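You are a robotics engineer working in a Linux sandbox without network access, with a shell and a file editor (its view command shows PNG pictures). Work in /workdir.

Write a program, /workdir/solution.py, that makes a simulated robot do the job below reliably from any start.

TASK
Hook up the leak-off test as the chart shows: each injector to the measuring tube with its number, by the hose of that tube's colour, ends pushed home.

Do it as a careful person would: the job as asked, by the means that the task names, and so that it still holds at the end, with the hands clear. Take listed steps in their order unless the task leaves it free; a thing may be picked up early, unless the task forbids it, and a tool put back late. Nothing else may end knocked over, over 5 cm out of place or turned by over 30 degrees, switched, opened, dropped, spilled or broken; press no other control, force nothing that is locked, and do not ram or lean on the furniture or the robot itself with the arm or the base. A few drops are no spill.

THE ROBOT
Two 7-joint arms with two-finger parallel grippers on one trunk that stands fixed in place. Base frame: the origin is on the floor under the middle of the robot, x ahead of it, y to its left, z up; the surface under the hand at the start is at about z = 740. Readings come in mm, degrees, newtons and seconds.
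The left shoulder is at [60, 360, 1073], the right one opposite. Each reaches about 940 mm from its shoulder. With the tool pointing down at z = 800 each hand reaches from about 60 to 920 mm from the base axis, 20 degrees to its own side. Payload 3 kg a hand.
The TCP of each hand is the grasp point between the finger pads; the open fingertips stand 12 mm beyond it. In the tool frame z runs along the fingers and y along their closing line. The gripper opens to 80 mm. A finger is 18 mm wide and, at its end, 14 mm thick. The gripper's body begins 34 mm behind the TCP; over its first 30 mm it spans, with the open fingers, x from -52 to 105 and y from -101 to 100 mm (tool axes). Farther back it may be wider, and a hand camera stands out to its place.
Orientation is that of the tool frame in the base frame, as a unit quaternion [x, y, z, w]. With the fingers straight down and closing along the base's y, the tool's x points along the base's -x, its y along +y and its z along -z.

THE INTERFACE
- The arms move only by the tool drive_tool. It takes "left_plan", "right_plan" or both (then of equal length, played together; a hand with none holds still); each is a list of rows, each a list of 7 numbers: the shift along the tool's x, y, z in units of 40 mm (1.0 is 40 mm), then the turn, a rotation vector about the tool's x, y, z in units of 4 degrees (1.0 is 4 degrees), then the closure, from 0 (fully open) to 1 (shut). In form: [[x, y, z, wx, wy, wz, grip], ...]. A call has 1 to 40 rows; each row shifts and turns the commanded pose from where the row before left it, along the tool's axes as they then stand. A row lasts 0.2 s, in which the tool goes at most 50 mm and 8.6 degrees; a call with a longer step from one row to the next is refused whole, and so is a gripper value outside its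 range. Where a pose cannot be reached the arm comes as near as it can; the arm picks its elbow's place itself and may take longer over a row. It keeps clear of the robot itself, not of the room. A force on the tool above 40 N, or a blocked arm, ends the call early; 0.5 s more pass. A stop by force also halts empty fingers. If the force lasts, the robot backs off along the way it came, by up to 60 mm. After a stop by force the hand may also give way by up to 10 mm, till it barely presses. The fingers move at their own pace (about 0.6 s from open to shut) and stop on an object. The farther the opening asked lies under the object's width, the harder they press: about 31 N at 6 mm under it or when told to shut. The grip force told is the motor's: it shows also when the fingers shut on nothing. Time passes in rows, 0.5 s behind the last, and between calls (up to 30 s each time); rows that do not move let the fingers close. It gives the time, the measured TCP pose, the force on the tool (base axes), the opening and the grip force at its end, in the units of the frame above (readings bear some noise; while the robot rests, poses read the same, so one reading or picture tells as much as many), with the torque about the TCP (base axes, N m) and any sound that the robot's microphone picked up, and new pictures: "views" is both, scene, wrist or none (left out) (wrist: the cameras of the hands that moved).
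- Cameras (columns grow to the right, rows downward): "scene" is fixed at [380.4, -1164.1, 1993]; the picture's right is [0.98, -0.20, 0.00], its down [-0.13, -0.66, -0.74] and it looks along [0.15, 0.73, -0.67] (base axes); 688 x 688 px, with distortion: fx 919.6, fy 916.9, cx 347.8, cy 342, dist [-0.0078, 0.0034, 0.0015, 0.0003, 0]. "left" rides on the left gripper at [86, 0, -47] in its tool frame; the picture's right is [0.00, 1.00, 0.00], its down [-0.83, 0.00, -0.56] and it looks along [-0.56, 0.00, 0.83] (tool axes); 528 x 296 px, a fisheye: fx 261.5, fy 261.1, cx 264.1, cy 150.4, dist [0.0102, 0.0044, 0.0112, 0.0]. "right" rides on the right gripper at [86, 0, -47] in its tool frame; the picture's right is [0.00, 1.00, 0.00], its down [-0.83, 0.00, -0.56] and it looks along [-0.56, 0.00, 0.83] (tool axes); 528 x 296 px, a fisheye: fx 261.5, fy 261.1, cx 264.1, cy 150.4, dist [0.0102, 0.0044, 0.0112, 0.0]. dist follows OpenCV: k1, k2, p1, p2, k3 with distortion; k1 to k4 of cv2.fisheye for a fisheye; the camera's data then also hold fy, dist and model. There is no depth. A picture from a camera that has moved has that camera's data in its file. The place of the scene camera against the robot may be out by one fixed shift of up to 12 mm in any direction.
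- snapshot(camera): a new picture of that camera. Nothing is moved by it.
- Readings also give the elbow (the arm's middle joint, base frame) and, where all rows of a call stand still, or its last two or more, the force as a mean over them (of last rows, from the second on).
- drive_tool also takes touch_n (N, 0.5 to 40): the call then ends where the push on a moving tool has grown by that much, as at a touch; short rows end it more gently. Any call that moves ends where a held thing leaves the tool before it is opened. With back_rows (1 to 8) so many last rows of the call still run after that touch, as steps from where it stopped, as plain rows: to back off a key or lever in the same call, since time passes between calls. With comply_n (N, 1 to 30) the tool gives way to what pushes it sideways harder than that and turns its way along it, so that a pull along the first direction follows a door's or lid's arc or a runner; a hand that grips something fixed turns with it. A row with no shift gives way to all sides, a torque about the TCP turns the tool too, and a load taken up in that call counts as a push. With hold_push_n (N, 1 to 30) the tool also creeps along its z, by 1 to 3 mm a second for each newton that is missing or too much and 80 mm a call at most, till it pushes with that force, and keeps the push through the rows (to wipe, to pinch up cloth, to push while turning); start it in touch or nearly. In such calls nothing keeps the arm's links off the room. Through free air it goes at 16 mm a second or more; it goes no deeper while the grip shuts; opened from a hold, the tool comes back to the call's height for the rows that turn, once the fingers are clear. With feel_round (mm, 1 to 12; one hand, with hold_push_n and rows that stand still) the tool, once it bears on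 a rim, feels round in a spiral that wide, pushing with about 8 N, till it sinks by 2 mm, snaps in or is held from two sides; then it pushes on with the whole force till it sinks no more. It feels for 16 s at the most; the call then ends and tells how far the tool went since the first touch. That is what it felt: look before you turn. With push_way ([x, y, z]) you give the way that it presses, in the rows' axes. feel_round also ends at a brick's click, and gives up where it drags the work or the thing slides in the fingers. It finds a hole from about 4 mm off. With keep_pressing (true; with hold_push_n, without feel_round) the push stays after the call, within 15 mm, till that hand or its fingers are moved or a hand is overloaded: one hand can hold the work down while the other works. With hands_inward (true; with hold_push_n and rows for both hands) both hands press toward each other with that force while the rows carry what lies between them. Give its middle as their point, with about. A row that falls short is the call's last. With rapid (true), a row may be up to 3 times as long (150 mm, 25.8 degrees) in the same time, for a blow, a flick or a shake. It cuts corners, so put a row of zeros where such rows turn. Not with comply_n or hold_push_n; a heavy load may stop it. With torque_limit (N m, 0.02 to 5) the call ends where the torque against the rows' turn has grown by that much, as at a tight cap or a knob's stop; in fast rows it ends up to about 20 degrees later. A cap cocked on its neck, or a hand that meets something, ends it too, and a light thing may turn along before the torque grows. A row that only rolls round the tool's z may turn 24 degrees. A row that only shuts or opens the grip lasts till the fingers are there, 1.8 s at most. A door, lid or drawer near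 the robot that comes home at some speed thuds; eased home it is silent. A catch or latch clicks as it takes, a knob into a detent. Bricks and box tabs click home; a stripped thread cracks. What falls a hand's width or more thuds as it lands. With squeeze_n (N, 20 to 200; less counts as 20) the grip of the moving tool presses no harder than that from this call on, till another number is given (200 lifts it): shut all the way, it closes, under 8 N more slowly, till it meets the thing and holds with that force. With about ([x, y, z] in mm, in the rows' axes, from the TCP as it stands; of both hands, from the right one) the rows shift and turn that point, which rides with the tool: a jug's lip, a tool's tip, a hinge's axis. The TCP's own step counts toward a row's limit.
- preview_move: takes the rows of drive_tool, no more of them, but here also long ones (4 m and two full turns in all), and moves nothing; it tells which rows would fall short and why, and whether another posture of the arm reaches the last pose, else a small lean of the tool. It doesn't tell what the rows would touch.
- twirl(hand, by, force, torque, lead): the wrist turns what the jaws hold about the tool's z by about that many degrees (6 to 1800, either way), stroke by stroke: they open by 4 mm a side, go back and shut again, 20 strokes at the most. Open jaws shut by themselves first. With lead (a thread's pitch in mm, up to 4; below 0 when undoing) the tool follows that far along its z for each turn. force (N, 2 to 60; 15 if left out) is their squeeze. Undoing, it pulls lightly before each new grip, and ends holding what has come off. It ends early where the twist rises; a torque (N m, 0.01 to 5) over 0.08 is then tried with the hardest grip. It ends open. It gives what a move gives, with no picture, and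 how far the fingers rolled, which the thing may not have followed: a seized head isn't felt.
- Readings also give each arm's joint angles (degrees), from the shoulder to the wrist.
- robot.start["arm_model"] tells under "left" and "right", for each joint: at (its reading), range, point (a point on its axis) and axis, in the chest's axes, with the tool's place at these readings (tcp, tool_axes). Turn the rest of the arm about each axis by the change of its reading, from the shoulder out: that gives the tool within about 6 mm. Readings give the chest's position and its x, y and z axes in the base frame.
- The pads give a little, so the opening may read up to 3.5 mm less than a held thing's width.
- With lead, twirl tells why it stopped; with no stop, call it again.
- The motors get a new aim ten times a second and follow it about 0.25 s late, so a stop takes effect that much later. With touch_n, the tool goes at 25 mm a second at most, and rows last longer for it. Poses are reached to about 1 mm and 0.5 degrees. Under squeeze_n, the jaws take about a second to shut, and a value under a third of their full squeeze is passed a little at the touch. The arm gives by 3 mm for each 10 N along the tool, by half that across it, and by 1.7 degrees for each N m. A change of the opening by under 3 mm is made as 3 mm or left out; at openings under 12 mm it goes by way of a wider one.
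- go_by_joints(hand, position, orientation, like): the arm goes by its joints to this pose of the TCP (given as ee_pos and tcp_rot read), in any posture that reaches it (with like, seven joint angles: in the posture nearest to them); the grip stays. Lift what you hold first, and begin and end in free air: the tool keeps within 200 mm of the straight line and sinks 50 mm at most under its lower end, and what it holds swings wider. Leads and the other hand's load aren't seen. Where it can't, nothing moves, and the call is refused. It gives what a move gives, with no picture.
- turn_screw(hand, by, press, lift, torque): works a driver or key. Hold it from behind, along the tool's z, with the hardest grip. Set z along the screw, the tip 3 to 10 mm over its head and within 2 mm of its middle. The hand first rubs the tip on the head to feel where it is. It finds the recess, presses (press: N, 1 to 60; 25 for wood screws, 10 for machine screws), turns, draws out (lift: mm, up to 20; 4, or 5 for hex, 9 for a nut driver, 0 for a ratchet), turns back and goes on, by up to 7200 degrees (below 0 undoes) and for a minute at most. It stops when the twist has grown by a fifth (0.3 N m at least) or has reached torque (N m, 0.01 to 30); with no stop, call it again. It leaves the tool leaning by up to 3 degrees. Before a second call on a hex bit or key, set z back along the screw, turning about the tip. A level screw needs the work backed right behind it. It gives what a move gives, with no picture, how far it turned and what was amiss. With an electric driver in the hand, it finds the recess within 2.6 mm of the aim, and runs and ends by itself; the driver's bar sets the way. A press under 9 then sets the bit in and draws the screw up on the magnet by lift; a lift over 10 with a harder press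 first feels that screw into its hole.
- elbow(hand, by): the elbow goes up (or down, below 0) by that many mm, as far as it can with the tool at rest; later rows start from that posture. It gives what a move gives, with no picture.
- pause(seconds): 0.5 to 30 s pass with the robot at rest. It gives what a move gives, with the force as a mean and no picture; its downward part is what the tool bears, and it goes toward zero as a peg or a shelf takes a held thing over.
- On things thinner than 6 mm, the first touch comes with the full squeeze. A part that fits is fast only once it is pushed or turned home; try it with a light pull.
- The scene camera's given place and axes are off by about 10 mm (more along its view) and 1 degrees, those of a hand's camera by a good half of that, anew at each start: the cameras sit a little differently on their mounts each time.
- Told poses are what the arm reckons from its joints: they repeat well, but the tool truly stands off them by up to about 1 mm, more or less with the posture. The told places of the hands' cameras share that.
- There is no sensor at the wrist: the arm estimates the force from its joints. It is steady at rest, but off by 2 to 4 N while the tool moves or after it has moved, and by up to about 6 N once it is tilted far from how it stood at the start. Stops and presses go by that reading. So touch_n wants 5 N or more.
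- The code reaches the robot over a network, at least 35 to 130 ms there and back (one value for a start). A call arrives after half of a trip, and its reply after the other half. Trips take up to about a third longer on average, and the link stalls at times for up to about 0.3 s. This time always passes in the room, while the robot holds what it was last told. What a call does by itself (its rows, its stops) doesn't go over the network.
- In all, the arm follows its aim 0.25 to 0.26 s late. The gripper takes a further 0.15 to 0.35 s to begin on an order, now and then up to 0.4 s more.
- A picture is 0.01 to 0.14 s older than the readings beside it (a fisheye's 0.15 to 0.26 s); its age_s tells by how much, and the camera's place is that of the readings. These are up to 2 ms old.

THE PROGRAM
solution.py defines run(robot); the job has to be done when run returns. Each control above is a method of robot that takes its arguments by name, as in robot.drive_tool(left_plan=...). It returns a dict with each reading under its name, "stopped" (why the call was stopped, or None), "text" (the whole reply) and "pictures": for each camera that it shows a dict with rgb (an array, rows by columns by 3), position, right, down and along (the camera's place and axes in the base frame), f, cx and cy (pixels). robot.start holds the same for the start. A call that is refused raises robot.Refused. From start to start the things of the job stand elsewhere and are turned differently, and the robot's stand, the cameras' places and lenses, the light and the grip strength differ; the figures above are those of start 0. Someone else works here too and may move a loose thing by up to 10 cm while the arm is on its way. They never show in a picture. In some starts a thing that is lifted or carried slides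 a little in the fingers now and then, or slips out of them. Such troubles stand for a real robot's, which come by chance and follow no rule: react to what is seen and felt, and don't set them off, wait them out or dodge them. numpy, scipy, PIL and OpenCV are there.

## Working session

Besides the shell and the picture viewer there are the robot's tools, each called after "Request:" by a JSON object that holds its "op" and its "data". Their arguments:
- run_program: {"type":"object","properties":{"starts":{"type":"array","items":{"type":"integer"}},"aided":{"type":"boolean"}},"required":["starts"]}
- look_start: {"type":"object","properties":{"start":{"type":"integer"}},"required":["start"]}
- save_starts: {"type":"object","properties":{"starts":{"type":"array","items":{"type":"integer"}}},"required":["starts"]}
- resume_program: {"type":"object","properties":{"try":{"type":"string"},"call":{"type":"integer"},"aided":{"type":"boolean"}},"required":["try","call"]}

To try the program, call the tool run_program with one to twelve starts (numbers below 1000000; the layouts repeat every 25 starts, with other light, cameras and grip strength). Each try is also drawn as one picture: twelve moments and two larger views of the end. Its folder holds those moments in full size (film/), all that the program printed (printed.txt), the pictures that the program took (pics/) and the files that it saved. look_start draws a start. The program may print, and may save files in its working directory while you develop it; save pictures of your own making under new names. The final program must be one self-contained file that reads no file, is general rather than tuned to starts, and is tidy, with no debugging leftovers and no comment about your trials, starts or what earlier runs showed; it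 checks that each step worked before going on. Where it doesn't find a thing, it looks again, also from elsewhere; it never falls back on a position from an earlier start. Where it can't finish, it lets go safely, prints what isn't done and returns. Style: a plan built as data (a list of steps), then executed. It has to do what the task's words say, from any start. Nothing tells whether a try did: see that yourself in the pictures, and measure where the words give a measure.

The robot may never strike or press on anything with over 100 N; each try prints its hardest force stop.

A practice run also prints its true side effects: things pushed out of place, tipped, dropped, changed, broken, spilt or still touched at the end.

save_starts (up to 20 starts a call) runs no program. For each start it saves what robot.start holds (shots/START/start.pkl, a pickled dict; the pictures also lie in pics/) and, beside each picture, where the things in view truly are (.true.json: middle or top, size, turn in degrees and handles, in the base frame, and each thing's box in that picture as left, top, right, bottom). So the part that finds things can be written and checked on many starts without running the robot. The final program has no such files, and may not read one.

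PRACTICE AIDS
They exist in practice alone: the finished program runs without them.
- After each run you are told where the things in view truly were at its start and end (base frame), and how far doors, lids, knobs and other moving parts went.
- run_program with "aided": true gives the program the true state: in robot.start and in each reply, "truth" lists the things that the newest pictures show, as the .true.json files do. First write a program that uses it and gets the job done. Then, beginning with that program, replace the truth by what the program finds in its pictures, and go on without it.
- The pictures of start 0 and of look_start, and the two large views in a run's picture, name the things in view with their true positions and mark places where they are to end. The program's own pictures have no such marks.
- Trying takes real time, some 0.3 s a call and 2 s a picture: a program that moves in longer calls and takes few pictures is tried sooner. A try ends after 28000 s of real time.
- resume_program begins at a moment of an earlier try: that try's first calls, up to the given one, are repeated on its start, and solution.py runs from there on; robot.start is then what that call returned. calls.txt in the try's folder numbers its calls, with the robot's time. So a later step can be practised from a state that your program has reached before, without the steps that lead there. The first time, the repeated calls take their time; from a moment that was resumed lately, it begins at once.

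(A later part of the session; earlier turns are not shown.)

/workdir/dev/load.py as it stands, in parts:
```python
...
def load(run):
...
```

```bash
cd /workdir && cat src/2_see.py
```

```text
# ---------------------------------------------------------------- pictures

def ramp(values, low, high):
    return np.clip((values - low) / (high - low), 0.0, 1.0)


class View:
    """A picture of a hand camera, with its fisheye model and its colour maps."""

    def __init__(self, picture, hand, mount, fingers=()):
        self.hand = hand
        self.rgb = np.asarray(picture['rgb'])
        self.focal = np.array([picture['f'], picture['fy']])
        self.middle = np.array([picture['cx'], picture['cy']])
        self.dist = np.asarray(picture['dist'], float)
        self.told_eye = np.asarray(picture['position'], float)
        self.told_axes = np.stack([picture['right'], picture['down'], picture['along']], axis=1)
        self.remount(mount)
        self.open = 1.0 - self.cover(fingers)
        self.paint = self.colour_maps()

    def remount(self, mount):
        """Applies a correction of the camera's place and turn on its mount."""
        self.eye = self.told_eye + self.told_axes @ mount[:3]
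        self.axes = self.told_axes @ Rotation.from_rotvec(mount[3:], degrees=True).as_matrix()

    def stretch(self, angle):
        return 1.0 + sum(k * angle ** (2 * i + 2) for i, k in enumerate(self.dist))

    def project(self, points):
        local = (points - self.eye) @ self.axes
        off = np.maximum(np.hypot(local[..., 0], local[..., 1]), 1e-9)
        angle = np.arctan2(off, local[..., 2])
        return self.middle + self.focal * local[..., :2] * (angle * self.stretch(angle) / off)[..., None]

    def rays(self, pixels):
        plane = (np.asarray(pixels, float) - self.middle) / self.focal
        off = angle = np.maximum(np.linalg.norm(plane, axis=-1, keepdims=True), 1e-9)
        for _ in range(6):
            angle = off / self.stretch(angle)
        return np.concatenate([plane * np.sin(angle) / off, np.cos(angle)], axis=-1) @ self.axes.T

    def on_level(self, pixels, z):
        rays = self.rays(pixels)
        return self.eye + rays * (z - self.eye[2]) / np.minimum(rays[..., 2:], -1e-3)

    def sample(self, image, points):
        pixels = self.project(points)
        return map_coordinates(image, [pixels[..., 1], pixels[..., 0]], order=1, cval=0.0)

    def shows(self, points):
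        pixels = self.project(points)
        return bool(((pixels > 4) & (pixels < np.array(self.rgb.shape[1::-1]) - 5)).all())

    def cover(self, bodies):
        """A mask of the pixels that convex bodies, each given by its corners, take up."""
        mask = np.zeros(self.rgb.shape[:2], np.uint8)
        for body in bodies:
            pairs = np.array(list(itertools.combinations(body, 2)))
            points = np.linspace(pairs[:, 0], pairs[:, 1], 6).reshape(-1, 3)
            points = points[(points - self.eye) @ self.axes[:, 2] > 5]
            if len(points) > 2:
                cv2.fillConvexPoly(mask, cv2.convexHull(np.round(self.project(points)).astype(np.int32)), 1)
        return mask.astype(np.float32)

    def colour_maps(self):
        smooth = cv2.GaussianBlur(self.rgb.astype(np.float32), (0, 0), 0.7) + 4.0
        red, blue = np.log(smooth[..., 0] / smooth[..., 1]), np.log(smooth[..., 2] / smooth[..., 1])
        lit = ramp(smooth.max(axis=2), 22, 36)
        yellow = -blue - 1.25 * red
        maps = {
            'red': ramp(red + 0.35 * blue, 0.34, 0.72) * ramp(blue, -0.85, -0.6),
            'blue': ramp(blue - 0.5 * red, 0.12, 0.48) * ramp(-red, -0.25, -0.05),
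            'yellow': ramp(yellow, 0.26, 0.7) * ramp(red, -0.15, -0.03),
            'green': ramp(-red, -0.02, 0.4) * ramp(-blue, 0.1, 0.25),
            'wood': ramp(red, 0.1, 0.17) * ramp(-blue, 0.16, 0.24) * ramp(-abs(yellow - 0.05), -0.36, -0.24),
            'metal': ramp(-np.hypot(red, blue), -0.32, -0.16),
        }
        maps = {name: image * lit for name, image in maps.items()}
        maps['hose'] = np.max([maps[colour] for colour in COLOURS], axis=0)
        return maps


# ---------------------------------------------------------------- finding the ports

def dark_dots(rgb):
    """The middles of small dark spots on a plain pale ground."""
    grey = cv2.GaussianBlur(cv2.cvtColor(rgb, cv2.COLOR_RGB2GRAY).astype(np.float32), (0, 0), 0.6)
    square = np.ones((3, 3), np.uint8)
    dots = []
    for size in (7, 13, 21):
        disc = cv2.getStructuringElement(cv2.MORPH_ELLIPSE, (size, size))
        ground = cv2.morphologyEx(grey, cv2.MORPH_CLOSE, disc)
        depth = (ground - grey) / (ground + 5) * (ground > 40)
        peaks = (depth >= cv2.dilate(depth, disc)) & (depth > 0.3)
        for row, column in np.argwhere(peaks[size:-size, size:-size]) + size:
            if any(abs(column - u) + abs(row - v) < 5 for u, v in dots):
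                continue
            window = np.s_[row - size:row + size + 1, column - size:column + size + 1]
            patch, low = grey[window], grey[row, column]
            labels = cv2.connectedComponents((patch < (ground[row, column] + low) / 2).astype(np.uint8))[1]
            spot = (labels == labels[size, size]).astype(np.uint8)
            if spot.sum() > spot[1:-1, 1:-1].sum():
                continue
            spot = cv2.dilate(spot, square)
            rim = cv2.dilate(spot, square) > spot
            level, tint = np.median(patch[rim]), np.median(rgb[window][rim], axis=0)
            if patch[rim].std() > 0.16 * level or np.ptp(tint) > 0.42 * tint.max() or low > 0.68 * level:
                continue
            weight = ramp(-patch, -0.9 * level, -0.8 * low - 0.2 * level) * spot
            rows, columns = np.mgrid[window]
            dots.append((np.average(columns, weights=weight), np.average(rows, weights=weight)))
    return np.array(dots).reshape(-1, 2)


def rows_seen(view, dots, kind):
    """Every run of four dots that is spaced like this kind of port."""
    points = view.on_level(dots, BENCH + HEIGHT[kind])
    points = points[(np.linalg.norm(points - view.eye, axis=1) < 420) & (points[:, 0] > 550)]
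    for first, last in itertools.permutations(points, 2):
        step = (last - first) / 3
        if abs(np.linalg.norm(step) / SPACING[kind] - 1) < 0.12 and abs(step[0]) < 0.4 * step[1]:
            if sum(np.linalg.norm(points - first - i * step, axis=1).min() for i in (1, 2)) < 5:
                yield Row(kind, (first + last) / 2, bearing(step) - 90)


def agreed_row(sightings, kind):
    """The row of ports that at least two pictures agree on, or None."""
    found = [(view, row) for view, dots in sightings for row in rows_seen(view, dots, kind)]
    groups = [[(view, row) for view, row in found if gap(row.centre, seed.centre) < 16] for _, seed in found]
    group = max(groups, key=lambda group: len({view for view, _ in group}), default=[])
    if len({view for view, _ in group}) < 2:
        return None
    return Row(kind, np.mean([row.centre for _, row in group], axis=0), np.mean([row.yaw for _, row in group]))


def adjust(sightings, rows):
    """Fits the rows and both camera mounts to all the dots.

    Returns the rows, the mounts and how many dots each camera contributed.
    """
    def unpack(x):
        fitted = [Row(row.kind, x[12 + 4 * i:15 + 4 * i], x[15 + 4 * i]) for i, row in enumerate(rows)]
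        mounts = {'left': x[:6], 'right': x[6:12]}
        for view, _ in sightings:
            view.remount(mounts[view.hand])
        return fitted, mounts, np.vstack([row.mouths for row in fitted])

    def misfit(x, matches):
        fitted, _, mouths = unpack(x)
        errors = [(view.project(mouths[which]) - dots).ravel() for view, which, dots in matches]
        heights = [row.centre[2] - BENCH - HEIGHT[row.kind] for row in fitted]
        return np.concatenate(errors + [x[:12] * np.tile([0.06] * 3 + [0.6] * 3, 2), heights])

    x = np.concatenate([np.zeros(12)] + [[*row.centre, row.yaw] for row in rows])
    for gate, scale in ((20, 4.0), (8, 1.0), (2.5, 0.5)):
        mouths, matches = unpack(x)[2], []
        for view, dots in sightings:
            if len(dots):
                distances = np.linalg.norm(view.project(mouths)[:, None] - dots, axis=2)
                which = np.nonzero(distances.min(axis=1) < gate)[0]
                matches.append((view, which, dots[distances.argmin(axis=1)[which]]))
        x = least_squares(misfit, x, args=(matches,), loss='cauchy', f_scale=scale).x
    counts = {hand: sum(len(which) for view, which, _ in matches if view.hand == hand) for hand in ('left', 'right')}
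    return (*unpack(x)[:2], counts)


def tube_colours(views, rack):
    """The colour of each tube, read from its label on top of the rack."""
    patch = np.array([(x, y, 12) for x in range(5, 24, 3) for y in range(-12, 13, 3)]) @ frame(rack.yaw).T
    votes = np.array([[sum(view.sample(view.paint[colour], mouth + patch).mean() for view in views)
                       for colour in COLOURS] for mouth in rack.mouths])
    return [COLOURS[i] for i in linear_sum_assignment(-votes)[1]]


# ---------------------------------------------------------------- finding the hose ends

FLANK = np.array([(along, side, 0.0) for side in (-1, 1) for along in np.linspace(-0.75, 0.75, 6)])
ARC = np.array([(1.0, np.cos(angle), np.sin(angle)) for angle in np.radians([25, 40, 53, 127, 140, 155])])


def outline(eye, end, margins):
    """Points on the outline of the sleeve as seen from eye, grown by each margin: flanks, then faces."""
    axis = end.axis
    side = unit(np.cross(axis, eye - end.centre))
    ahead = (eye - end.centre) @ axis
    shape = np.vstack([FLANK] + [ARC * (way, 1, -1 if ahead * way > HALF else 1) for way in (-1, 1)])
    sizes = np.add.outer(margins, [HALF, RADIUS, RADIUS])
    return end.centre + (sizes[:, None] * shape) @ np.stack([axis, side, np.cross(side, axis)])


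def edge_offsets(view, end, width):
    """How far the coloured patch reaches beyond each point of the outline."""
    points = outline(view.eye, end, np.linspace(-width, width, 5))
    offsets = (view.sample(view.paint[end.colour], points).mean(axis=0) - 0.5) * 2 * width
    return offsets * view.sample(view.open, points).min(axis=0)


def likeness(view, end):
    """How well the picture shows a sleeve there, from 0 to 1."""
    margin = max(1.6, 1.6 * gap(view.eye, end.centre) / view.focal[0])
    points = outline(view.eye, end, np.array([-4.5, -margin, margin]))
    core, inner, outer = view.sample(view.paint[end.colour], points)
    seen = view.sample(view.open, points).min(axis=0)
    if seen.mean() < 0.5:
        return 0.0
    contrast = np.clip(np.minimum(core, inner) - outer, 0, 1) * seen
    parts = [part.sum() / max(weight.sum(), 2) for part, weight in zip(np.split(contrast, 4), np.split(seen, 4))]
    return float(np.mean(parts) * 0.7 + np.sort(parts)[1] * 0.3)


def fit_end(views, end, lying=True):
    """Fits the sleeve's outline to the pictures; a lying end stays flat on the bench."""
    def shaped(x):
        if lying:
            return End(end.colour, np.array([x[0], x[1], LYING]), x[2])
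        return End(end.colour, np.array([x[0], x[1], x[3]]), x[2], x[4])

    def misfit(x, width):
        errors = [edge_offsets(view, shaped(x), width) * min(1.0, 150 / gap(view.eye, end.centre)) for view in views]
        return np.concatenate(errors + [(x - start) * [0.01, 0.01, 0.002, 0.02, 0.01][:len(x)]])

    x = start = np.array([*end.centre[:2], end.yaw, end.centre[2], end.rise])[:3 if lying else 5]
    for width in (3.5, 1.5):
        x = least_squares(misfit, x, args=(width,), loss='soft_l1', f_scale=0.4, xtol=1e-5, ftol=1e-4, max_nfev=20,
                          x_scale=[1, 1, 4, 1, 4][:len(x)], jac=slopes(misfit)).x
    fitted = shaped(x)
    fitted.score = float(np.mean([likeness(view, fitted) for view in views]))
    return fitted


def slopes(function, step=0.2):
    """A Jacobian by differences wide enough to span the grain of a picture."""
    def jacobian(x, *args):
        base = function(x, *args)
        return np.stack([(function(x + change, *args) - base) / step for change in np.eye(len(x)) * step], axis=1)
    return jacobian


def oriented(views, end):
    """The same end, turned round if need be so that it points from its brass tail to its metal tip."""
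    def tail_likeness(view, way):
        axis = end.axis * way
        side = unit(np.cross(axis, view.eye - end.centre))
        stub = end.centre + np.outer(np.linspace(15, 21, 5), axis)
        fan = end.centre + np.linspace(26, 38, 5)[:, None, None] * (axis + np.outer(np.linspace(-0.2, 0.2, 9), side))
        return (view.sample(view.paint['yellow'], stub).mean() - view.sample(view.paint['metal'], stub).mean()
                + view.sample(view.paint[end.colour], fan - 2 * Z).max(axis=1).min())

    if sum(tail_likeness(view, 1) - tail_likeness(view, -1) for view in views) > 0:
        return End(end.colour, end.centre, wrap(end.yaw + 180), -end.rise, end.score)
    return end


def find_ends(view, colour, rows):
    """The loose ends of this colour that a picture shows, the clearest first."""
    rack = next(row for row in rows if row.kind == 'tube')
    labels = view.cover([rack.place(corners((-3, -88, -135), (30, 88, 14)))])
    mask = cv2.resize(view.paint[colour] * (1 - labels) * view.open, None, fx=2, fy=2) > 0.5
    thickness = cv2.GaussianBlur(cv2.distanceTransform(mask.astype(np.uint8), cv2.DIST_L2, 5), (0, 0), 1.5) / 2
    peaks = np.argwhere((thickness >= cv2.dilate(thickness, np.ones((9, 9)))) & (thickness > 2.0))
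    radii, pixels = thickness[tuple(peaks.T)], peaks[:, ::-1] / 2 - 0.25
    spots = view.on_level(pixels, LYING)
    sizes = radii * np.linalg.norm(spots - view.eye, axis=1) / view.focal[0] / RADIUS
    ends, tried = [], []
    for i in np.argsort(abs(np.log(sizes))):
        raised = view.eye + (spots[i] - view.eye) / max(sizes[i], 1.0)
        if sizes[i] < 0.62 or spots[i][0] > rack.centre[0] + 85 or gap(raised, view.eye) > 620:
            continue
        if len(tried) > 14 or any(gap(spots[i], spot) < 9 for spot in tried):
            continue
        tried.append(spots[i])
        guesses = [End(colour, spots[i] + heading(yaw) * shift, yaw)
                   for yaw in range(0, 180, 20) for shift in (-6, 0, 6)]
        end = fit_end([view], max(guesses, key=lambda guess: likeness(view, guess)))
        if end.score < 0.7 and sizes[i] > 0.85:
            guesses = [End(colour, raised, yaw, rise) for yaw in range(0, 360, 30) for rise in (0, 30, 60)]
            loose = fit_end([view], max(guesses, key=lambda guess: likeness(view, guess)), lying=False)
            if loose.score > max(end.score + 0.15, 0.65) and LYING - 15 < loose.centre[2] < BENCH + 170:
                end = loose
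        if end.score > 0.45 and view.shows(end.centre + np.outer([-NOSE, NOSE], end.axis)):
            ends.append(oriented([view], end))
    ends.sort(key=lambda end: -end.score)
    return [end for i, end in enumerate(ends) if all(gap(end.centre, other.centre) > 11 for other in ends[:i])]


def follow_hose(view, end, step=8.0):
    """Pieces of the hose behind an end, taken to lie on the bench, as far as the picture shows it."""
    point = view.on_level(view.project(end.centre - end.axis * NOSE), BENCH + HOSE_RADIUS)
    yaw, turns, pieces = end.yaw + 180, np.arange(-48, 49, 3), []
    while len(pieces) < 30:
        rays = np.array([heading(yaw + turn) for turn in turns])
        fan = point + np.linspace(4, 18, 6)[:, None, None] * rays
        own, others = (view.sample(view.paint[name], fan) for name in (end.colour, 'hose'))
        scores = np.convolve(np.maximum(own, 0.5 * others).mean(axis=0), np.ones(5) / 5, 'same') - (turns / 130) ** 2
        best = scores.argmax()
        if scores[best] < 0.3:
            break
        point, yaw = point + step * rays[best], yaw + turns[best]
        pieces.append(End(end.colour, point * (1, 1, 0) + Z * (BENCH + HOSE_RADIUS), wrap(yaw + 180),
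                          score=own[:, best].mean(), radius=HOSE_RADIUS))
    return pieces


def fit_piece(views, piece):
    """Finds a piece of hose near where it is expected, in pictures from both sides of it."""
    side = heading(piece.yaw + 90)
    shifts = np.array([side * aside + Z * up for aside in np.arange(-16, 17) for up in np.arange(0, 45, 1.5)])
    found = []
    for turn, rise in itertools.product(range(-24, 25, 8), (-24, -12, 0, 12)):
        line = piece.centre + shifts[:, None] + np.outer(np.linspace(-10, 10, 5), heading(piece.yaw + turn, rise))
        band = lambda view, aside: view.sample(view.paint[piece.colour], line + side * aside).mean(axis=1)
        scores = np.min([band(view, -1.2) + band(view, 1.2) - band(view, -4.5) - band(view, 4.5) for view in views], axis=0) / 2
        best = (scores - np.linalg.norm(shifts, axis=1) / 150).argmax()
        found.append(replace(piece, centre=piece.centre + shifts[best], yaw=piece.yaw + turn, score=scores[best]))
    return max(found, key=lambda fitted: fitted.score - gap(fitted.centre, piece.centre) / 150)
```

```bash
cd /workdir && cat src/4_job.py
```

```text
# ---------------------------------------------------------------- the job

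PLUGGING_GRIPS = {'tube': [Grip(0, 12), Grip(0, 20)], 'injector': [Grip(180, -40)]}
CARRYING_GRIPS = [Grip(turn, 0, skew) for turn in (0, 180) for skew in (0, 20, -20, 40, -40)]


def holding(arm, end):
    return 2 * end.radius - 3.8 < arm.opening < 2 * end.radius + 1.2


class Job:
    def __init__(self, robot):
        self.arms = {hand: Arm(robot, hand) for hand in ('left', 'right')}
        self.rows, self.ports = [], {}
        self.last_seen = {}
        self.tried = []

    def take_turn(self, hand):
        """Gives the space over the bench to one arm."""
        for arm in self.arms.values():
            if arm.hand != hand:
                arm.rest()
        return self.arms[hand]

    # ---- the kit

    def survey(self):
        sightings = []

        def sight(hand, poses):
            arm = self.take_turn(hand)
            for pose in poses:
                if arm.slack(pose) > 0:
                    view = arm.look_from(pose)
                    sightings.append((view, dark_dots(view.rgb)))

        for kind, hand, y in (('tube', 'right', -130), ('injector', 'left', 145)):
            for x, aside, z, pitch in ((650, 50, 990, 10), (650, -50, 990, 10), (690, 0, 960, 20), (660, 130, 970, 15),
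                                       (660, -130, 970, 15), (600, 0, 1000, 25), (720, 0, 1000, 5)):
                sight(hand, [Pose(np.array([x, y + aside, z]), 0, pitch)])
                row = agreed_row(sightings, kind)
                if row:
                    break
            else:
                raise Setback(f'the {kind} ports were not found')
            sight(hand, [Pose(row.centre * (1, 1, 0) + (x, aside, z), yaw, pitch) for x, aside, z, yaw, pitch in (
                (-75, -60, 960, 35, 15), (-70, 0, 935, 0, 30), (-75, 60, 960, -35, 15), (-70, 0, 1000, 0, -15),
                (-150, 0, 950, 0, 5), (-90, 110 * -self.arms[hand].side, 965, 20 * -self.arms[hand].side, 18))])
        self.rows, mounts, counts = adjust(sightings, [agreed_row(sightings, kind) for kind in SPACING])
        if min(counts.values()) < 14:
            raise Setback('too few ports were seen to calibrate the cameras')
        for hand, arm in self.arms.items():
            arm.mount = mounts[hand]
        views = [view for view, _ in sightings]
        self.number_ports(tube_colours(views, self.rows[0]))

    def number_ports(self, colours):
        """As on the chart, both rows count outward from where they meet."""
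        middle = np.mean([row.centre for row in self.rows], axis=0)
        for row in self.rows:
            order = np.argsort(np.linalg.norm(row.mouths - middle, axis=1))
            for number, i in enumerate(order, 1):
                colour = colours[i] if row.kind == 'tube' else self.ports['tube', number].colour
                self.ports[row.kind, number] = Port(row.kind, number, row.mouths[i], row.yaw, colour)

    def anchors(self, colour):
        return [port for port in self.ports.values() if port.colour == colour and port.done]

    def clearance(self, pose):
        """The least distance between the kit and the hand in this pose."""
        return min(row.clearance(pose.position + HAND @ pose.axes.T) for row in self.rows)

    def intrusion(self, pose):
        """How far the hand in this pose reaches in among the hoses that are hooked up."""
        numbers = [number for (kind, number), port in self.ports.items() if kind == 'injector' and port.done]
        if not numbers:
            return 0.0
        tube, injector = (self.ports[kind, max(numbers)].mouth for kind in ('tube', 'injector'))
        x, y, z = (pose.position + HAND @ pose.axes.T).T
        depths = np.min([x - tube[0] + 130, y - tube[1] + 20, injector[1] + 10 - y, 950 - z], axis=0)
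        return max(depths.max(), 0.0)

    # ---- looking for hose ends

    def lookouts(self, colour):
        rack, block = (row.centre for row in self.rows)
        first = np.mean([end.centre[1] for end in self.last_seen[colour]]) if self.last_seen.get(colour) else None
        middle = (rack[1] + block[1]) / 2
        for x, y, z, pitch in ((-135, middle if first is None else first, 990, -25), (-135, middle + 150, 990, -25),
                               (-135, middle - 150, 990, -25), (-260, middle, 930, 0), (-100, middle, 1000, -30),
                               (-150, middle + 350, 990, -25), (-150, middle - 350, 990, -25)):
            yield Pose(np.array([rack[0] + x, y, z]), 0, pitch)

    def loose_ends(self, view, colour):
        seats = [port.seated().centre for port in self.anchors(colour)]
        return [end for end in find_ends(view, colour, self.rows)
                if all(gap(view.project(end.centre), view.project(seat)) > 12 for seat in seats)]

    def search(self, colour):
        """Looks over the bench until it shows the loose ends of this hose; returns them and the pictures."""
        wanted, views, ends = 2 - len(self.anchors(colour)), [], []
        for pose in self.lookouts(colour):
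            arm = max(self.arms.values(), key=lambda arm: min(arm.slack(pose), 40) - gap(arm.position, pose.position) / 50)
            if arm.slack(pose) < 0:
                continue
            views.append(self.take_turn(arm.hand).look_from(pose))
            for other in COLOURS:
                found = self.loose_ends(views[-1], other)
                self.last_seen[other] = [end for end in found if end.score > 0.7] or self.last_seen.get(other)
                if other == colour:
                    ends += [end for end in found if all(gap(end.centre, known.centre) > 16 for known in ends)]
            clear = [end for end in ends if end.score > 0.7]
            if len(clear) >= wanted or (clear and len(views) > 1):
                break
        if not ends:
            raise Setback(f'no loose end of the {colour} hose can be seen')
        return sorted(clear or ends, key=lambda end: -end.score)[:wanted], views

    def examine(self, arm, grip, end):
        """Measures an end, or a piece of hose, in two pictures from close above it."""
        arm.jaws(grip.gape(end))
        yaw = grip.pose(end).yaw
        poses = [Pose(end.centre + heading(yaw) * 15 + heading(end.yaw + 90) * aside + 85 * Z, yaw, -15) for aside in (-30, 30)]
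        poses.sort(key=lambda pose: -pose.position[0])
        for i, pose in enumerate(poses):
            while self.clearance(poses[i]) < 15 or self.intrusion(poses[i]) > max(self.intrusion(grip.pose(end)), 25):
                poses[i] = poses[i].shifted(10 * Z)
        views = [arm.look_from(poses[0])]
        arm.move(arm.route(*poses, 0))
        views.append(arm.look())
        if end.radius == HOSE_RADIUS:
            end = fit_piece(views, end)
        else:
            near = [found for view in views for found in self.loose_ends(view, end.colour)
                    if gap(found.centre, end.centre) < 20 and abs(wrap(found.yaw - end.yaw)) < 30]
            if not near:
                raise Setback(f'the {end.colour} hose end is not where it was')
            end = max((fit_end(views, found, lying=False) for found in near[:3]), key=lambda fitted: fitted.score)
            if abs(end.centre[2] - LYING) < 3 and abs(end.rise) < 9:
                end = fit_end(views, end)
        if end.score < 0.5:
            raise Setback(f'the {end.colour} hose is not clearly seen')
        return end, views

    # ---- choosing grips

    def clutter(self, views, grip, end):
        """How much of the bench under the fingers is taken up by hoses, from 0 to 1."""
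        half = grip.gape(end) / 2
        spots = np.array([(along, across * side, 0) for along in np.linspace(-11, 11, 7)
                          for across in np.linspace(half - 2, half + 15, 6) for side in (-1, 1)])
        points = end.centre - Z * (end.radius - 3) + spots @ frame(end.yaw + grip.skew).T
        return float(np.min([view.sample(view.paint['hose'], points) for view in views], axis=0).mean())

    def retries(self, end):
        return sum(gap(end.centre, spot) < 14 for spot in self.tried)

    def plug_path(self, grip, port, yaw):
        """From high over the bench to a little past home."""
        before, near, past = (grip.pose(replace(port.seated(short), yaw=yaw)) for short in (50, 14, -9))
        return [before.at_height(CRUISE), before, near, past]

    def plugging_ways(self, port, end):
        """The arms, grips and yaws by which an end might go straight into a port, the best first."""
        if port.kind == 'tube':
            ways = [('right', 0), ('left', 0)]
        else:
            ways = [('left', 180 + yaw) for yaw in (-35, -20, -50, -5)]
        for (hand, yaw), grip in itertools.product(ways, PLUGGING_GRIPS[port.kind]):
            arm, pose = self.arms[hand], grip.pose(end)
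            path = [pose.at_height(CRUISE), pose, pose.at_height(CRUISE)] + self.plug_path(grip, port, port.yaw + yaw)
            if min(arm.slack(pose) for pose in path) > 0 and self.clearance(pose) > 5 and self.intrusion(pose) < 70:
                yield arm, grip, port.yaw + yaw, path

    def holds(self, end, views):
        """The places and grips by which an end might be carried, each with its cost."""
        pieces = max((follow_hose(view, end) for view in views), key=len)
        for handle in [end] + [piece for piece in pieces[2::2] if piece.score > 0.6]:
            for grip in CARRYING_GRIPS:
                pose = grip.pose(handle)
                room = self.clearance(pose)
                if room > 6:
                    yield (600 * self.clutter(views, grip, handle) + 0.35 * gap(handle.centre, end.centre)
                           + 15 * (handle is not end) + 0.5 * abs(grip.skew) + 0.6 * self.intrusion(pose)
                           - 0.5 * min(room, 25) + 60 * self.retries(handle)), handle, grip

    def free_places(self, port, end, views):
        """Places on the bench from where an end could go straight into the port, each with its cost."""
        rack = self.rows[0].centre
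        ring = lambda radius: np.array([heading(yaw) * radius for yaw in range(0, 360, 20)])
        disc, margin = np.vstack([ring(radius) for radius in (8, 16, 24, 32, 42)]), ring(55)
        seen = lambda name, points: np.max([view.sample(view.paint[name], points) for view in views], axis=0)
        places = []
        for x, y in itertools.product(np.arange(-250, -100, 20), np.arange(-260, 420, 20)):
            centre = np.array([rack[0] + x, rack[1] + y, LYING])
            floor, shift = centre - RADIUS * Z, centre - end.centre
            bare = np.maximum(seen('wood', floor + disc), 0.8 * seen(end.colour, floor + disc)).mean()
            level = np.maximum(seen('wood', floor + margin), seen('hose', floor + margin)).mean()
            if bare < 0.7 or any(gap(centre, anchor.mouth) > SPAN for anchor in self.anchors(end.colour)):
                continue
            for turn in (0, 25, -25, 50, -50, 90, -90, 135, -135, 180):
                goal = End(end.colour, centre, wrap(end.yaw + turn))
                places.append((1000 * (1 - bare) + 400 * (1 - level) + 0.4 * np.linalg.norm(shift) + 0.9 * abs(turn)
                               + 0.3 * max(0, -shift @ goal.axis) + 80 * self.retries(goal), goal))
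        for cost, goal in sorted(places, key=lambda place: place[0]):
            if any(min(arm.slack(pose) for pose in path[:2]) > 25 and self.clearance(path[1]) > 30 and self.intrusion(path[1]) < 45
                   for arm, _, _, path in self.plugging_ways(port, goal)):
                yield cost, goal

    def carrying_ways(self, port, ends, views):
        """The ways to lay one of these ends on a free place, the best first."""
        ways = []
        for end in ends:
            holds = sorted(self.holds(end, views), key=lambda hold: hold[0])[:40]
            places = list(itertools.islice(self.free_places(port, end, views), 12))
            for (hold_cost, handle, grip), (place_cost, goal), arm in itertools.product(holds, places, self.arms.values()):
                turn = wrap(goal.yaw - end.yaw)
                offset = frame(turn) @ (handle.centre - end.centre) * (1, 1, 0)
                laid = replace(handle, centre=goal.centre + offset + Z * (handle.radius - RADIUS), yaw=handle.yaw + turn, rise=0.0)
                path = [arm.unwound(grip.pose(handle)), arm.unwound(replace(grip, skew=0).pose(laid))]
                slack = min(arm.slack(pose) for pose in path)
                if slack > 10 and abs(path[1].yaw - path[0].yaw) < 200:
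                    ways.append((hold_cost + place_cost - min(slack, 60) / 4 + abs(path[0].yaw) / 20, arm, grip, handle, path, goal))
        return [way[1:] for way in sorted(ways, key=lambda way: way[0])]

    # ---- handling hose ends

    def pick(self, arm, grip, end):
        self.tried.append(end.centre)
        pose = grip.pose(end)
        arm.move([pose.at_height(max(arm.position[2], pose.position[2] + 60)), pose.shifted(20 * Z)], step=30)
        if arm.drive([pose], step=5, touch_n=15) and arm.position[2] > pose.position[2] + 2.5:
            self.let_go(arm, grip.gape(end))
            raise Setback(f'the fingers met something beside the {end.colour} hose')
        arm.jaws(0.0)
        if not holding(arm, end):
            width = arm.opening
            self.let_go(arm, grip.gape(end))
            raise Setback(f'the grip on the {end.colour} hose reads {width:.0f} mm')

    def let_go(self, arm, gape):
        arm.jaws(gape)
        arm.move([arm.pose.shifted(30 * Z), self.backed_off(arm.pose, 90)], step=25)

    def backed_off(self, pose, rise):
        """Above a pose, and drawn back from among the hoses that are hooked up."""
        return pose.shifted(rise * Z - min(self.intrusion(pose), 60) * X)

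    def carry(self, arm, end, poses):
        arm.move(poses, step=30, turn=6)
        if not holding(arm, end):
            raise Setback(f'the {end.colour} hose slipped out of the fingers')

    def relocate(self, port, ends, views):
        """Lays one of these ends on a free part of the bench."""
        for arm, grip, handle, (first, last), goal in self.carrying_ways(port, ends, views)[:60]:
            if self.clearance(last) > 8 and self.take_turn(arm.hand).reaches([first.at_height(CRUISE), first, last]):
                try:
                    found, _ = self.examine(arm, grip, handle)
                except Setback:
                    self.tried.append(handle.centre)
                    raise
                self.pick(arm, grip, found)
                lift = 35 + 0.3 * gap(last.position, goal.centre)
                self.carry(arm, found, arm.route(arm.pose, last.shifted(10 * Z), arm.pose.position[2] + lift))
                arm.drive([last], step=4, touch_n=12)
                self.let_go(arm, replace(grip, skew=0).gape(found))
                self.last_seen[goal.colour] = [goal]
                return goal
        raise Setback(f'there is no way to move the {port.colour} hose')

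    def push_home(self, arm, near, past):
        correction = near.position - arm.position
        arm.move([near.shifted(correction)], step=8)
        arm.sounds.clear()
        arm.drive([past.shifted(correction)], step=2, touch_n=30)
        if not arm.heard('snap'):
            raise Setback('the hose end did not snap home')

    def plug(self, port, arm, grip, yaw, end):
        self.pick(arm, grip, end)
        arm.look()
        high, before, near, past = self.plug_path(grip, port, yaw)
        lifted = self.backed_off(arm.pose, 70)
        self.carry(arm, end, [arm.pose.shifted(25 * Z), lifted, lifted.at_height(930)])
        self.carry(arm, end, [high.at_height(930 if port.kind == 'tube' else CRUISE), before])
        self.carry(arm, end, [near])
        arm.look()
        try:
            self.push_home(arm, near, past)
        except Setback:
            arm.resync()
            arm.move([before], step=10)
            self.carry(arm, end, arm.route(before, grip.pose(end).shifted(10 * Z)))
            arm.drive([grip.pose(end)], step=4, touch_n=12)
            self.let_go(arm, grip.gape(end))
            raise
        arm.drive([Pose(arm.position, arm.pose.yaw, arm.pose.pitch).shifted(port.inward)], step=4)
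        arm.jaws(grip.gape(end))
        arm.move([arm.pose.shifted(-45 * arm.axes[:, 2])], step=15)
        arm.look()
        port.done = True

    def connect(self, kind, number):
        port = self.ports[kind, number]
        for _ in range(3):
            ends, views = self.search(port.colour)
            ends.sort(key=lambda end: -end.centre[0])
            for end, (arm, grip, yaw, path) in [(end, way) for end in ends for way in self.plugging_ways(port, end)]:
                if end.lying and self.clutter(views, grip, end) < 0.04 and self.take_turn(arm.hand).reaches(path):
                    found, close = self.examine(arm, grip, end)
                    if found.lying and self.clutter(close, grip, found) < 0.04:
                        return self.plug(port, arm, grip, yaw, found)
                    break
            self.relocate(port, ends, views)
        raise Setback('the hose end does not come to lie clear')

    def withdraw(self):
        for arm in self.arms.values():
            arm.rest()


PLAN = [('survey',), *[('connect', kind, number) for number in (1, 2, 3, 4) for kind in ('tube', 'injector')],
        ('withdraw',)]
ATTEMPTS = 2


def run(robot):
    job = Job(robot)
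    for name, *arguments in PLAN:
        for _ in range(ATTEMPTS):
            try:
                getattr(job, name)(*arguments)
                break
            except Setback as setback:
                print(name, *arguments, '-', setback)
    for port in job.ports.values():
        if not port.done:
            print('Not done:', port)
```

View /workdir/start0/pics/000_scene.png

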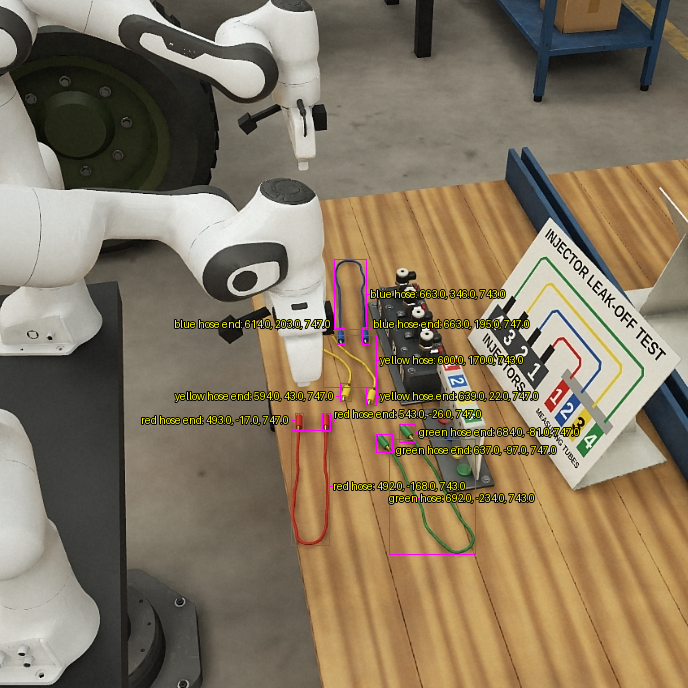

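```bash
cd /workdir && cat dev/build.sh dev/debug.py dev/load.py dev/lg.sh dev/ov.sh dev/sheet.py dev/top.py dev/kin.py; cat dev/lib0.py; ls v | head -50; ls shots/0 shots/0/pics
```

```text
#!/bin/bash
cd /workdir
python3 - "$1" <<'P'
import sys,glob
s='\n\n\n'.join(open(f).read().strip('\n') for f in sorted(glob.glob('src/*.py')))+'\n'
if sys.argv[1]=='dbg': s+=open('dev/debug.py').read()
open('solution.py','w').write(s)
compile(s,'solution.py','exec')
P


# ======== debug wrapper (dev builds only)
import time as _time, pickle as _pickle, traceback as _tb
_LOG = open('log.txt', 'w'); _S = {'t': 0, 'n': 0, 'truth': None, 'views': []}
def _f(v):
    if isinstance(v, End): return f"{'End' if v.radius > 3 else 'Pc'}({v.colour[0]} {np.round(v.centre,1).tolist()} y{v.yaw:.0f} r{v.rise:.0f} s{v.score:.2f})"
    if isinstance(v, Pose): return f"P({np.round(v.position).astype(int).tolist()} {v.yaw:.0f} {v.pitch:.0f})"
    if isinstance(v, Arm): return v.hand[0].upper()
    if isinstance(v, View): return f"v{v.n}"
    if isinstance(v, Grip): return f"G({v.turn:.0f},{v.lean:.0f},{v.skew:.0f})"
    if isinstance(v, Port): return f"{v.kind[0]}{v.number}"
    if isinstance(v, np.ndarray): return str(np.round(v, 1).tolist())
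    if isinstance(v, (list, tuple)): return '[' + ' '.join(_f(x) for x in v) + ']'
    if isinstance(v, float): return f'{v:.2f}'
    return str(v)
def say(*a): print(f"#{_S['n']} {_S['t']:.0f}s", *[_f(x) for x in a], file=_LOG, flush=True)
class _Proxy:
    def __init__(s, robot): s._r = robot; s.start = robot.start; s.Refused = robot.Refused
    def __getattr__(s, name):
        def call(**kw):
            r = getattr(s._r, name)(**kw); _S['n'] += 1
            _S['t'] = r.get('time_s', _S['t'])
            if r.get('truth'): _S['truth'] = r['truth']
            extra = [l for l in r['text'].split('\n') if l and not l.startswith(('time_s', 'left_', 'right_', 'chest', 'left joints', 'right joints', 'pictures', 'truth', 'stops so far'))]
            if name == 'preview_move':
                if 'every row' not in r['text']: say('   preview', list(kw)[0][0], r['text'][:150].replace('\n', ' '))
            elif name != 'snapshot' and (extra or r['stopped']): say('   !!', name, list(kw)[0][0], (r['stopped'] or '')[26:75], str(extra)[:120])
            _S['last'] = r
            return r
        return call
def _trace(cls, name, enter=True):
    if not hasattr(cls, name): return
    f = getattr(cls, name)
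    def g(self, *a, **k):
        if enter: say(name, *(a[:1] if name == 'relocate' else a))
        try: r = f(self, *a, **k)
        except Setback as e:
            say('  XX', name, str(e)); raise
        if r is not None: say('  ->', name, r)
        return r
    setattr(cls, name, g)
for _n in ('connect', 'park', 'relocate', 'plug', 'examine', 'inspect', 'set_down', 'tug'): _trace(Job, _n)
for _n in ('search', 'pick', 'push_home', 'carry', 'shortfall', 'slip'): _trace(Job, _n, False)
_look = Arm.look
def _look2(self):
    v = _look(self); v.n = _S['n']
    T = _S['truth']; T = T.get('things', T) if isinstance(T, dict) else T
    _S['views'].append(dict(n=v.n, hand=self.hand, position=self.position, axes=self.axes, opening=self.opening, mount=self.mount, pose=(self.pose.position, self.pose.yaw, self.pose.pitch), truth=T, pic={k: x for k, x in _S['last']['pictures'][self.hand].items() if k != 'rgb'}))
    cv2.imwrite(f'v{v.n:03d}.png', v.rgb[:, :, ::-1])
    return v
Arm.look = _look2
_drive = Arm.drive
def _drive2(self, poses, *a, **k):
    r = _drive(self, poses, *a, **k); e = self.position - poses[-1].position
    if r or k.get('touch_n', 0) > 20 or np.linalg.norm(e) > 3 or np.linalg.norm(self.force) > 11: say('     drive', self, poses[-1], 'err', e, 'F', self.force, 'o', float(self.opening), k or '')
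    return r
Arm.drive = _drive2
_jaws = Arm.jaws
def _jaws2(self, g):
    _jaws(self, g)
    if g == 0: say('     shut', self, self.pose, 'err', self.position - self.pose.position, 'F', self.force, 'o', float(self.opening))
Arm.jaws = _jaws2
_np = Job.number_ports
def _np2(self, c):
    _np(self, c); say('kit', [(r.centre, float(r.yaw)) for r in self.rows], [a.mount for a in self.arms.values()], c)
Job.number_ports = _np2
_run = run
def run(robot):
    t = _time.time()
    try: _run(_Proxy(robot))
    except Exception: print(_tb.format_exc()[-900:])
    _pickle.dump(_S['views'], open('views.pkl', 'wb'))
    print('calls', _S['n'], 'pics', len(_S['views']), 'sim', _S['t'], 'real', round(_time.time() - t))
import sys,pickle,json,time; sys.path.insert(0,'/workdir/dev')
from sheet import sheet
import glob
exec('\n\n'.join(open(f).read() for f in sorted(glob.glob('/workdir/src/*.py'))))
import re
def load(run):
    V={}
    for d in pickle.load(open(f'{run}/views.pkl','rb')):
        V[d['n']]=d
    def get(n):
        d=V[n]; pic=dict(d['pic'],rgb=cv2.imread(f'{run}/v{n:03d}.png')[:,:,::-1].copy())
        v=View(pic,d['hand'],d['mount'],[d['position']+corners(*b)@d['axes'].T for b in finger_boxes(d['opening'])]); v.d=d; v.n=n
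        return v
    get.V=V
    line=[l for l in open(f'{run}/log.txt') if ' kit ' in l][-1]
    x=[float(a) for a in re.findall(r'-?\d+\.\d+',line)]
    class R: start=pickle.load(open('/workdir/shots/0/start.pkl','rb'))
    job=Job(R); job.rows=[Row('tube',np.array(x[:3]),x[3]),Row('injector',np.array(x[4:7]),x[7])]; job.number_ports(['green','yellow','blue','red'])
    return get,job
#!/bin/bash
awk -v a=${2:-0} -v b=${3:-9999} '{n=substr($1,2)+0; if(n>=a&&n<=b) print}' /workdir/runs/$1/log.txt | sed -E 's/\.0([],])/\1/g; s/, 747\]/]/g; s/ r-?0 / /g; s/, /,/g; s/ [0-9]+s +/ /; s/hand would fall short: row [0-9, ]*//; s/s0\.9[0-9]|s1\.00|s0\.00//g; s/ \)/)/g' | grep -v ' XX connect\| relocate [ti]\| plug [ti]' | cut -c1-${4:-170}
#!/bin/bash
# overview pictures (first of each search) of a run between two call numbers
cd /workdir; N=$(dev/lg.sh $1 ${2:-0} ${3:-9999} 999 | grep -- '-> search' | sed -E 's/.*\[v([0-9]+)[] ].*/\1/' | head -${4:-12})
python3 dev/sheet.py v/a.png 3 ${5:-1} $(for n in $N; do printf 'runs/%s/v%03d.png ' $1 $n; done)
import sys, cv2, numpy as np, glob, os
def sheet(files, out, cols=3, scale=1.0):
    ims=[]
    for f in files:
        im=cv2.imread(f) if isinstance(f,str) else f
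        im=cv2.resize(im,None,fx=scale,fy=scale,interpolation=cv2.INTER_CUBIC if scale>1 else cv2.INTER_AREA)
        if isinstance(f,str): cv2.putText(im,os.path.basename(f)[:-4],(3,14),0,0.5,(255,0,255),1)
        ims.append(im)
    h=max(i.shape[0] for i in ims); w=max(i.shape[1] for i in ims)
    ims=[cv2.copyMakeBorder(i,0,h-i.shape[0],0,w-i.shape[1],cv2.BORDER_CONSTANT) for i in ims]
    while len(ims)%cols: ims.append(np.zeros_like(ims[0]))
    cv2.imwrite(out,np.vstack([np.hstack(ims[i:i+cols]) for i in range(0,len(ims),cols)]))
if __name__=='__main__':
    sheet(sys.argv[4:],sys.argv[1],int(sys.argv[2]),float(sys.argv[3]))
import sys,json,cv2,numpy as np; sys.path.insert(0,'dev')
from sheet import sheet
def top(png,s=0.27):
    c=json.load(open(png[:-4]+'.json')); im=cv2.imread(png)
    xs=np.arange(1050,380,-1/s); ys=np.arange(950,-950,-1/s)
    P=np.stack([*np.meshgrid(xs,ys,indexing='ij'),np.full((len(xs),len(ys)),742.)],-1)-np.array(c['position'])
    L=P@np.array([c['right'],c['down'],c['along']]).T
    u=c['cx']+c['f']*L[...,0]/L[...,2]; v=c['cy']+c.get('fy',c['f'])*L[...,1]/L[...,2]
    o=cv2.remap(im,u.astype('f4'),v.astype('f4'),cv2.INTER_LINEAR)
    for y in (-600,-300,0,300,600): cv2.line(o,(int((950-y)*s),0),(int((950-y)*s),6),(255,0,255),1)
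    return o
ims=[]
for s in range(1,25):
    o=top(f'shots/{s}/pics/000_scene.png'); cv2.putText(o,str(s),(3,14),0,0.5,(255,0,255),1); ims.append(o)
sheet(ims,'v/a.png',3,1)
import numpy as np
from scipy.spatial.transform import Rotation as Rot
def spin(a,t):
    K=np.array([[0,-a[2],a[1]],[a[2],0,-a[0]],[-a[1],a[0],0]])
    return np.eye(3)+np.sin(t)*K+(1-np.cos(t))*K@K
class Chain:
    def __init__(s,start,hand):
        m=start['arm_model'][hand]; o=np.array(start['chest position'])
        s.at=np.radians(m['at']); s.lim=np.radians(m['range']); s.pt=np.array(m['point'])+o
        s.ax=np.array(m['axis']); s.ax/=np.linalg.norm(s.ax,axis=1)[:,None]
        s.p=np.array(m['tcp'])+o; s.R=Rot.from_matrix(np.array(m['tool_axes']).T).as_matrix()
    def fk(s,q):
        R=np.eye(3); t=np.zeros(3); A=np.zeros((7,3)); P=np.zeros((7,3))
        for i in range(7):
            A[i]=R@s.ax[i]; P[i]=R@s.pt[i]+t
            R=R@spin(s.ax[i],q[i]-s.at[i]); t=P[i]-R@s.pt[i]
        return R@s.p+t,R@s.R,A,P
    def ik(s,p,R,q,it=60):
        q=np.array(q,float); mid=s.lim.mean(1); half=(s.lim[:,1]-s.lim[:,0])/2
        for k in range(it):
            x,Q,A,P=s.fk(q)
            e=np.concatenate([(p-x)/300,Rot.from_matrix(R@Q.T).as_rotvec()])
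            J=np.vstack([np.cross(A,x-P).T/300,A.T])
            Ji=J.T@np.linalg.inv(J@J.T+1e-3*np.eye(6))
            m=half-abs(q-mid); g=-np.sign(q-mid)*np.exp(-np.maximum(m,0)/0.2)
            d=Ji@e+((np.eye(7)-Ji@J)@g*0.3 if k<it-8 else 0)
            q=np.clip(q+d*min(1,0.4/max(abs(d).max(),1e-9)),s.lim[:,0],s.lim[:,1])
        m=np.degrees(half-abs(q-mid))
        return q,(m.min() if np.linalg.norm(e)<3e-3 else -np.linalg.norm(e)*300),P
import numpy as np, pickle
from scipy.spatial.transform import Rotation as Rot
DOWN = np.diag([-1.0, 1.0, -1.0]); X, Y, Z = np.eye(3)
LOG = open('log.txt', 'w') if __name__ != 'lib0' else None
def say(*a): print(*a, file=LOG, flush=True)
def rz(a): return Rot.from_euler('z', a, degrees=True).as_matrix()
def ry(a): return Rot.from_euler('y', a, degrees=True).as_matrix()
def rx(a): return Rot.from_euler('x', a, degrees=True).as_matrix()
def ori(yaw=0, pitch=0): return rz(yaw) @ ry(-pitch) @ DOWN
def grasp(dirn,up,kind,th):
    t=np.radians(th); z=-up*np.cos(t)+dirn*np.sin(t); x=(dirn*np.cos(t)+up*np.sin(t))*(1 if kind=='B' else -1)
    return np.stack([x,np.cross(z,x),z],1)
class Arm:
    def __init__(s, robot, hand):
        s.robot, s.hand, s.grip = robot, hand, 0.0
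        s.take(robot.start); s.sync()
    def sync(s): s.cp, s.cR = s.p, s.R
    def take(s, r):
        s.r = r
        s.p = np.array(r[s.hand + '_ee_pos'], float)
        s.R = Rot.from_quat(r[s.hand + '_tcp_rot']).as_matrix()
        return r
    def rows(s, wps, step=40, turn=7, tail=0):
        rows = []; p, R = s.cp, s.cR
        for q, Q in wps:
            q = np.array(q, float)
            rv = Rot.from_matrix(R.T @ Q).as_rotvec()
            n = max(1, int(np.ceil(max(np.linalg.norm(q - p) / step, np.degrees(np.linalg.norm(rv)) / turn))))
            for i in range(n):
                Ri = R @ Rot.from_rotvec(rv * i / n).as_matrix()
                rows.append([*(Ri.T @ (q - p) / n / 40), *(np.degrees(rv) / n / 4), s.grip])
            p, R = q, Q
        rows += [[0] * 6 + [s.grip]] * tail
        return [[float(v) for v in r] for r in rows]
    def tell(s, tag):
        r = s.r; h = s.hand
        say(h[0], tag, np.round(s.p, 1), 'err', np.round(s.p - s.cp, 1), np.round(np.degrees(Rot.from_matrix(s.cR.T @ s.R).as_rotvec()), 1), r['stopped'], 'F', r[h + '_force'], 'o', r[h + '_opening'], r[h + '_grasp_force'], 'j', np.round(r[h + '_joint angles']).astype(int), r.get('sound', ''))
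        extra = [l for l in r['text'].split('\n') if not l.startswith(('time_s', 'left_', 'right_', 'chest', 'left joints', 'right joints', 'pictures', 'truth'))]
        if extra: say('     ', extra)
    def go(s, p, R=None, step=40, turn=7, tail=0, **kw):
        R = s.cR if R is None else R
        rows = s.rows([(p, R)], step, turn, tail)
        while rows:
            r = s.take(s.robot.drive_tool(**{s.hand + '_plan': rows[:40]}, **kw)); rows = rows[40:]
        s.cp, s.cR = np.array(p, float), R
        s.tell('go')
        if r['stopped'] or np.linalg.norm(s.cp - s.p) > 4: s.sync()
        return r
    def jaws(s, opening, **kw):
        s.grip = 1 - opening / 80
        s.take(s.robot.drive_tool(**{s.hand + '_plan': [[0] * 6 + [s.grip]]}, **kw)); s.tell('jaws')
    def snap(s, *cams):
        return [s.robot.snapshot(camera=c)['pictures'][c] for c in (cams or (s.hand,))]
a.png
b.png
m0.png
m1.png
m2.png
z.png
shots/0:
pics
start.pkl

shots/0/pics:
000_left.json
000_left.png
000_left.true.json
000_right.json
000_right.png
000_right.true.json
000_scene.json
000_scene.png
000_scene.true.json
```

```bash
cd /workdir && python3 dev/top.py && python3 -c "
import json;d=json.load(open('shots/0/pics/000_scene.true.json'));print(json.dumps(d)[:2500])"
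```

```text
{"time_s": 0.0, "things": [{"name": "red hose", "centre": [492.0, -168.0, 743.0], "corners": [[490.0, -37.0, 747.0], [454.0, -276.0, 742.0], [488.0, -281.0, 742.0], [539.0, -46.0, 747.0]], "top_z": 747.0, "box": [291, 430, 329, 545]}, {"name": "red hose end", "centre": [493.0, -17.0, 747.0], "size": [14.0, 14.0, 46.0], "yaw": 10.0, "tilt": 90, "foot_top_z": [740.0, 754.0], "box": [295, 413, 303, 431]}, {"name": "red hose end", "centre": [543.0, -26.0, 747.0], "size": [14.0, 14.0, 46.0], "yaw": 162.0, "tilt": 90, "foot_top_z": [740.0, 754.0], "box": [322, 413, 330, 431]}, {"name": "blue hose", "centre": [663.0, 346.0, 743.0], "corners": [[660.0, 455.0, 742.0], [617.0, 224.0, 747.0], [667.0, 215.0, 747.0], [699.0, 448.0, 742.0]], "top_z": 747.0, "box": [334, 259, 366, 329]}, {"name": "blue hose end", "centre": [614.0, 203.0, 747.0], "size": [14.0, 14.0, 46.0], "yaw": 8.0, "tilt": 90, "foot_top_z": [740.0, 754.0], "box": [337, 328, 345, 344]}, {"name": "blue hose end", "centre": [663.0, 195.0, 747.0], "size": [14.0, 14.0, 46.0], "yaw": 107.0, "tilt": 90, "foot_top_z": [740.0, 754.0], "box": [362, 327, 369, 344]}, {"name": "yellow hose", "centre": [600.0, 170.0, 743.0], "corners": [[582.0, 280.0, 742.0], [549.0, 272.0, 742.0], [602.0, 62.0, 747.0], [648.0, 41.0, 747.0]], "top_z": 747.0, "box": [323, 335, 376, 387]}, {"name": "yellow hose end", "centre": [594.0, 43.0, 747.0], "size": [14.0, 14.0, 46.0], "yaw": 18.0, "tilt": 90, "foot_top_z": [740.0, 754.0], "box": [340, 383, 351, 401]}, {"name": "yellow hose end", "centre": [639.0, 22.0, 747.0], "size": [14.0, 14.0, 46.0], "yaw": 151.0, "tilt": 90, "foot_top_z": [740.0, 754.0], "box": [366, 387, 376, 405]}, {"name": "green hose", "centre": [692.0, -234.0, 743.0], "corners": [[691.0, -101.0, 747.0], [643.0, -117.0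, 747.0], [694.0, -345.0, 742.0], [731.0, -339.0, 742.0]], "top_z": 747.0, "box": [389, 439, 475, 554]}, {"name": "green hose end", "centre": [637.0, -97.0, 747.0], "size": [14.0, 14.0, 46.0], "yaw": -167.0, "tilt": 90, "foot_top_z": [740.0, 754.0], "box": [376, 434, 392, 452]}, {"name": "green hose end", "centre": [684.0, -81.0, 747.0], "size": [14.0, 14.0, 46.0], "yaw": 24.0, "tilt": 90, "foot_top_z": [740.0, 754.0], "box": [399, 424, 415, 442]}]}
```

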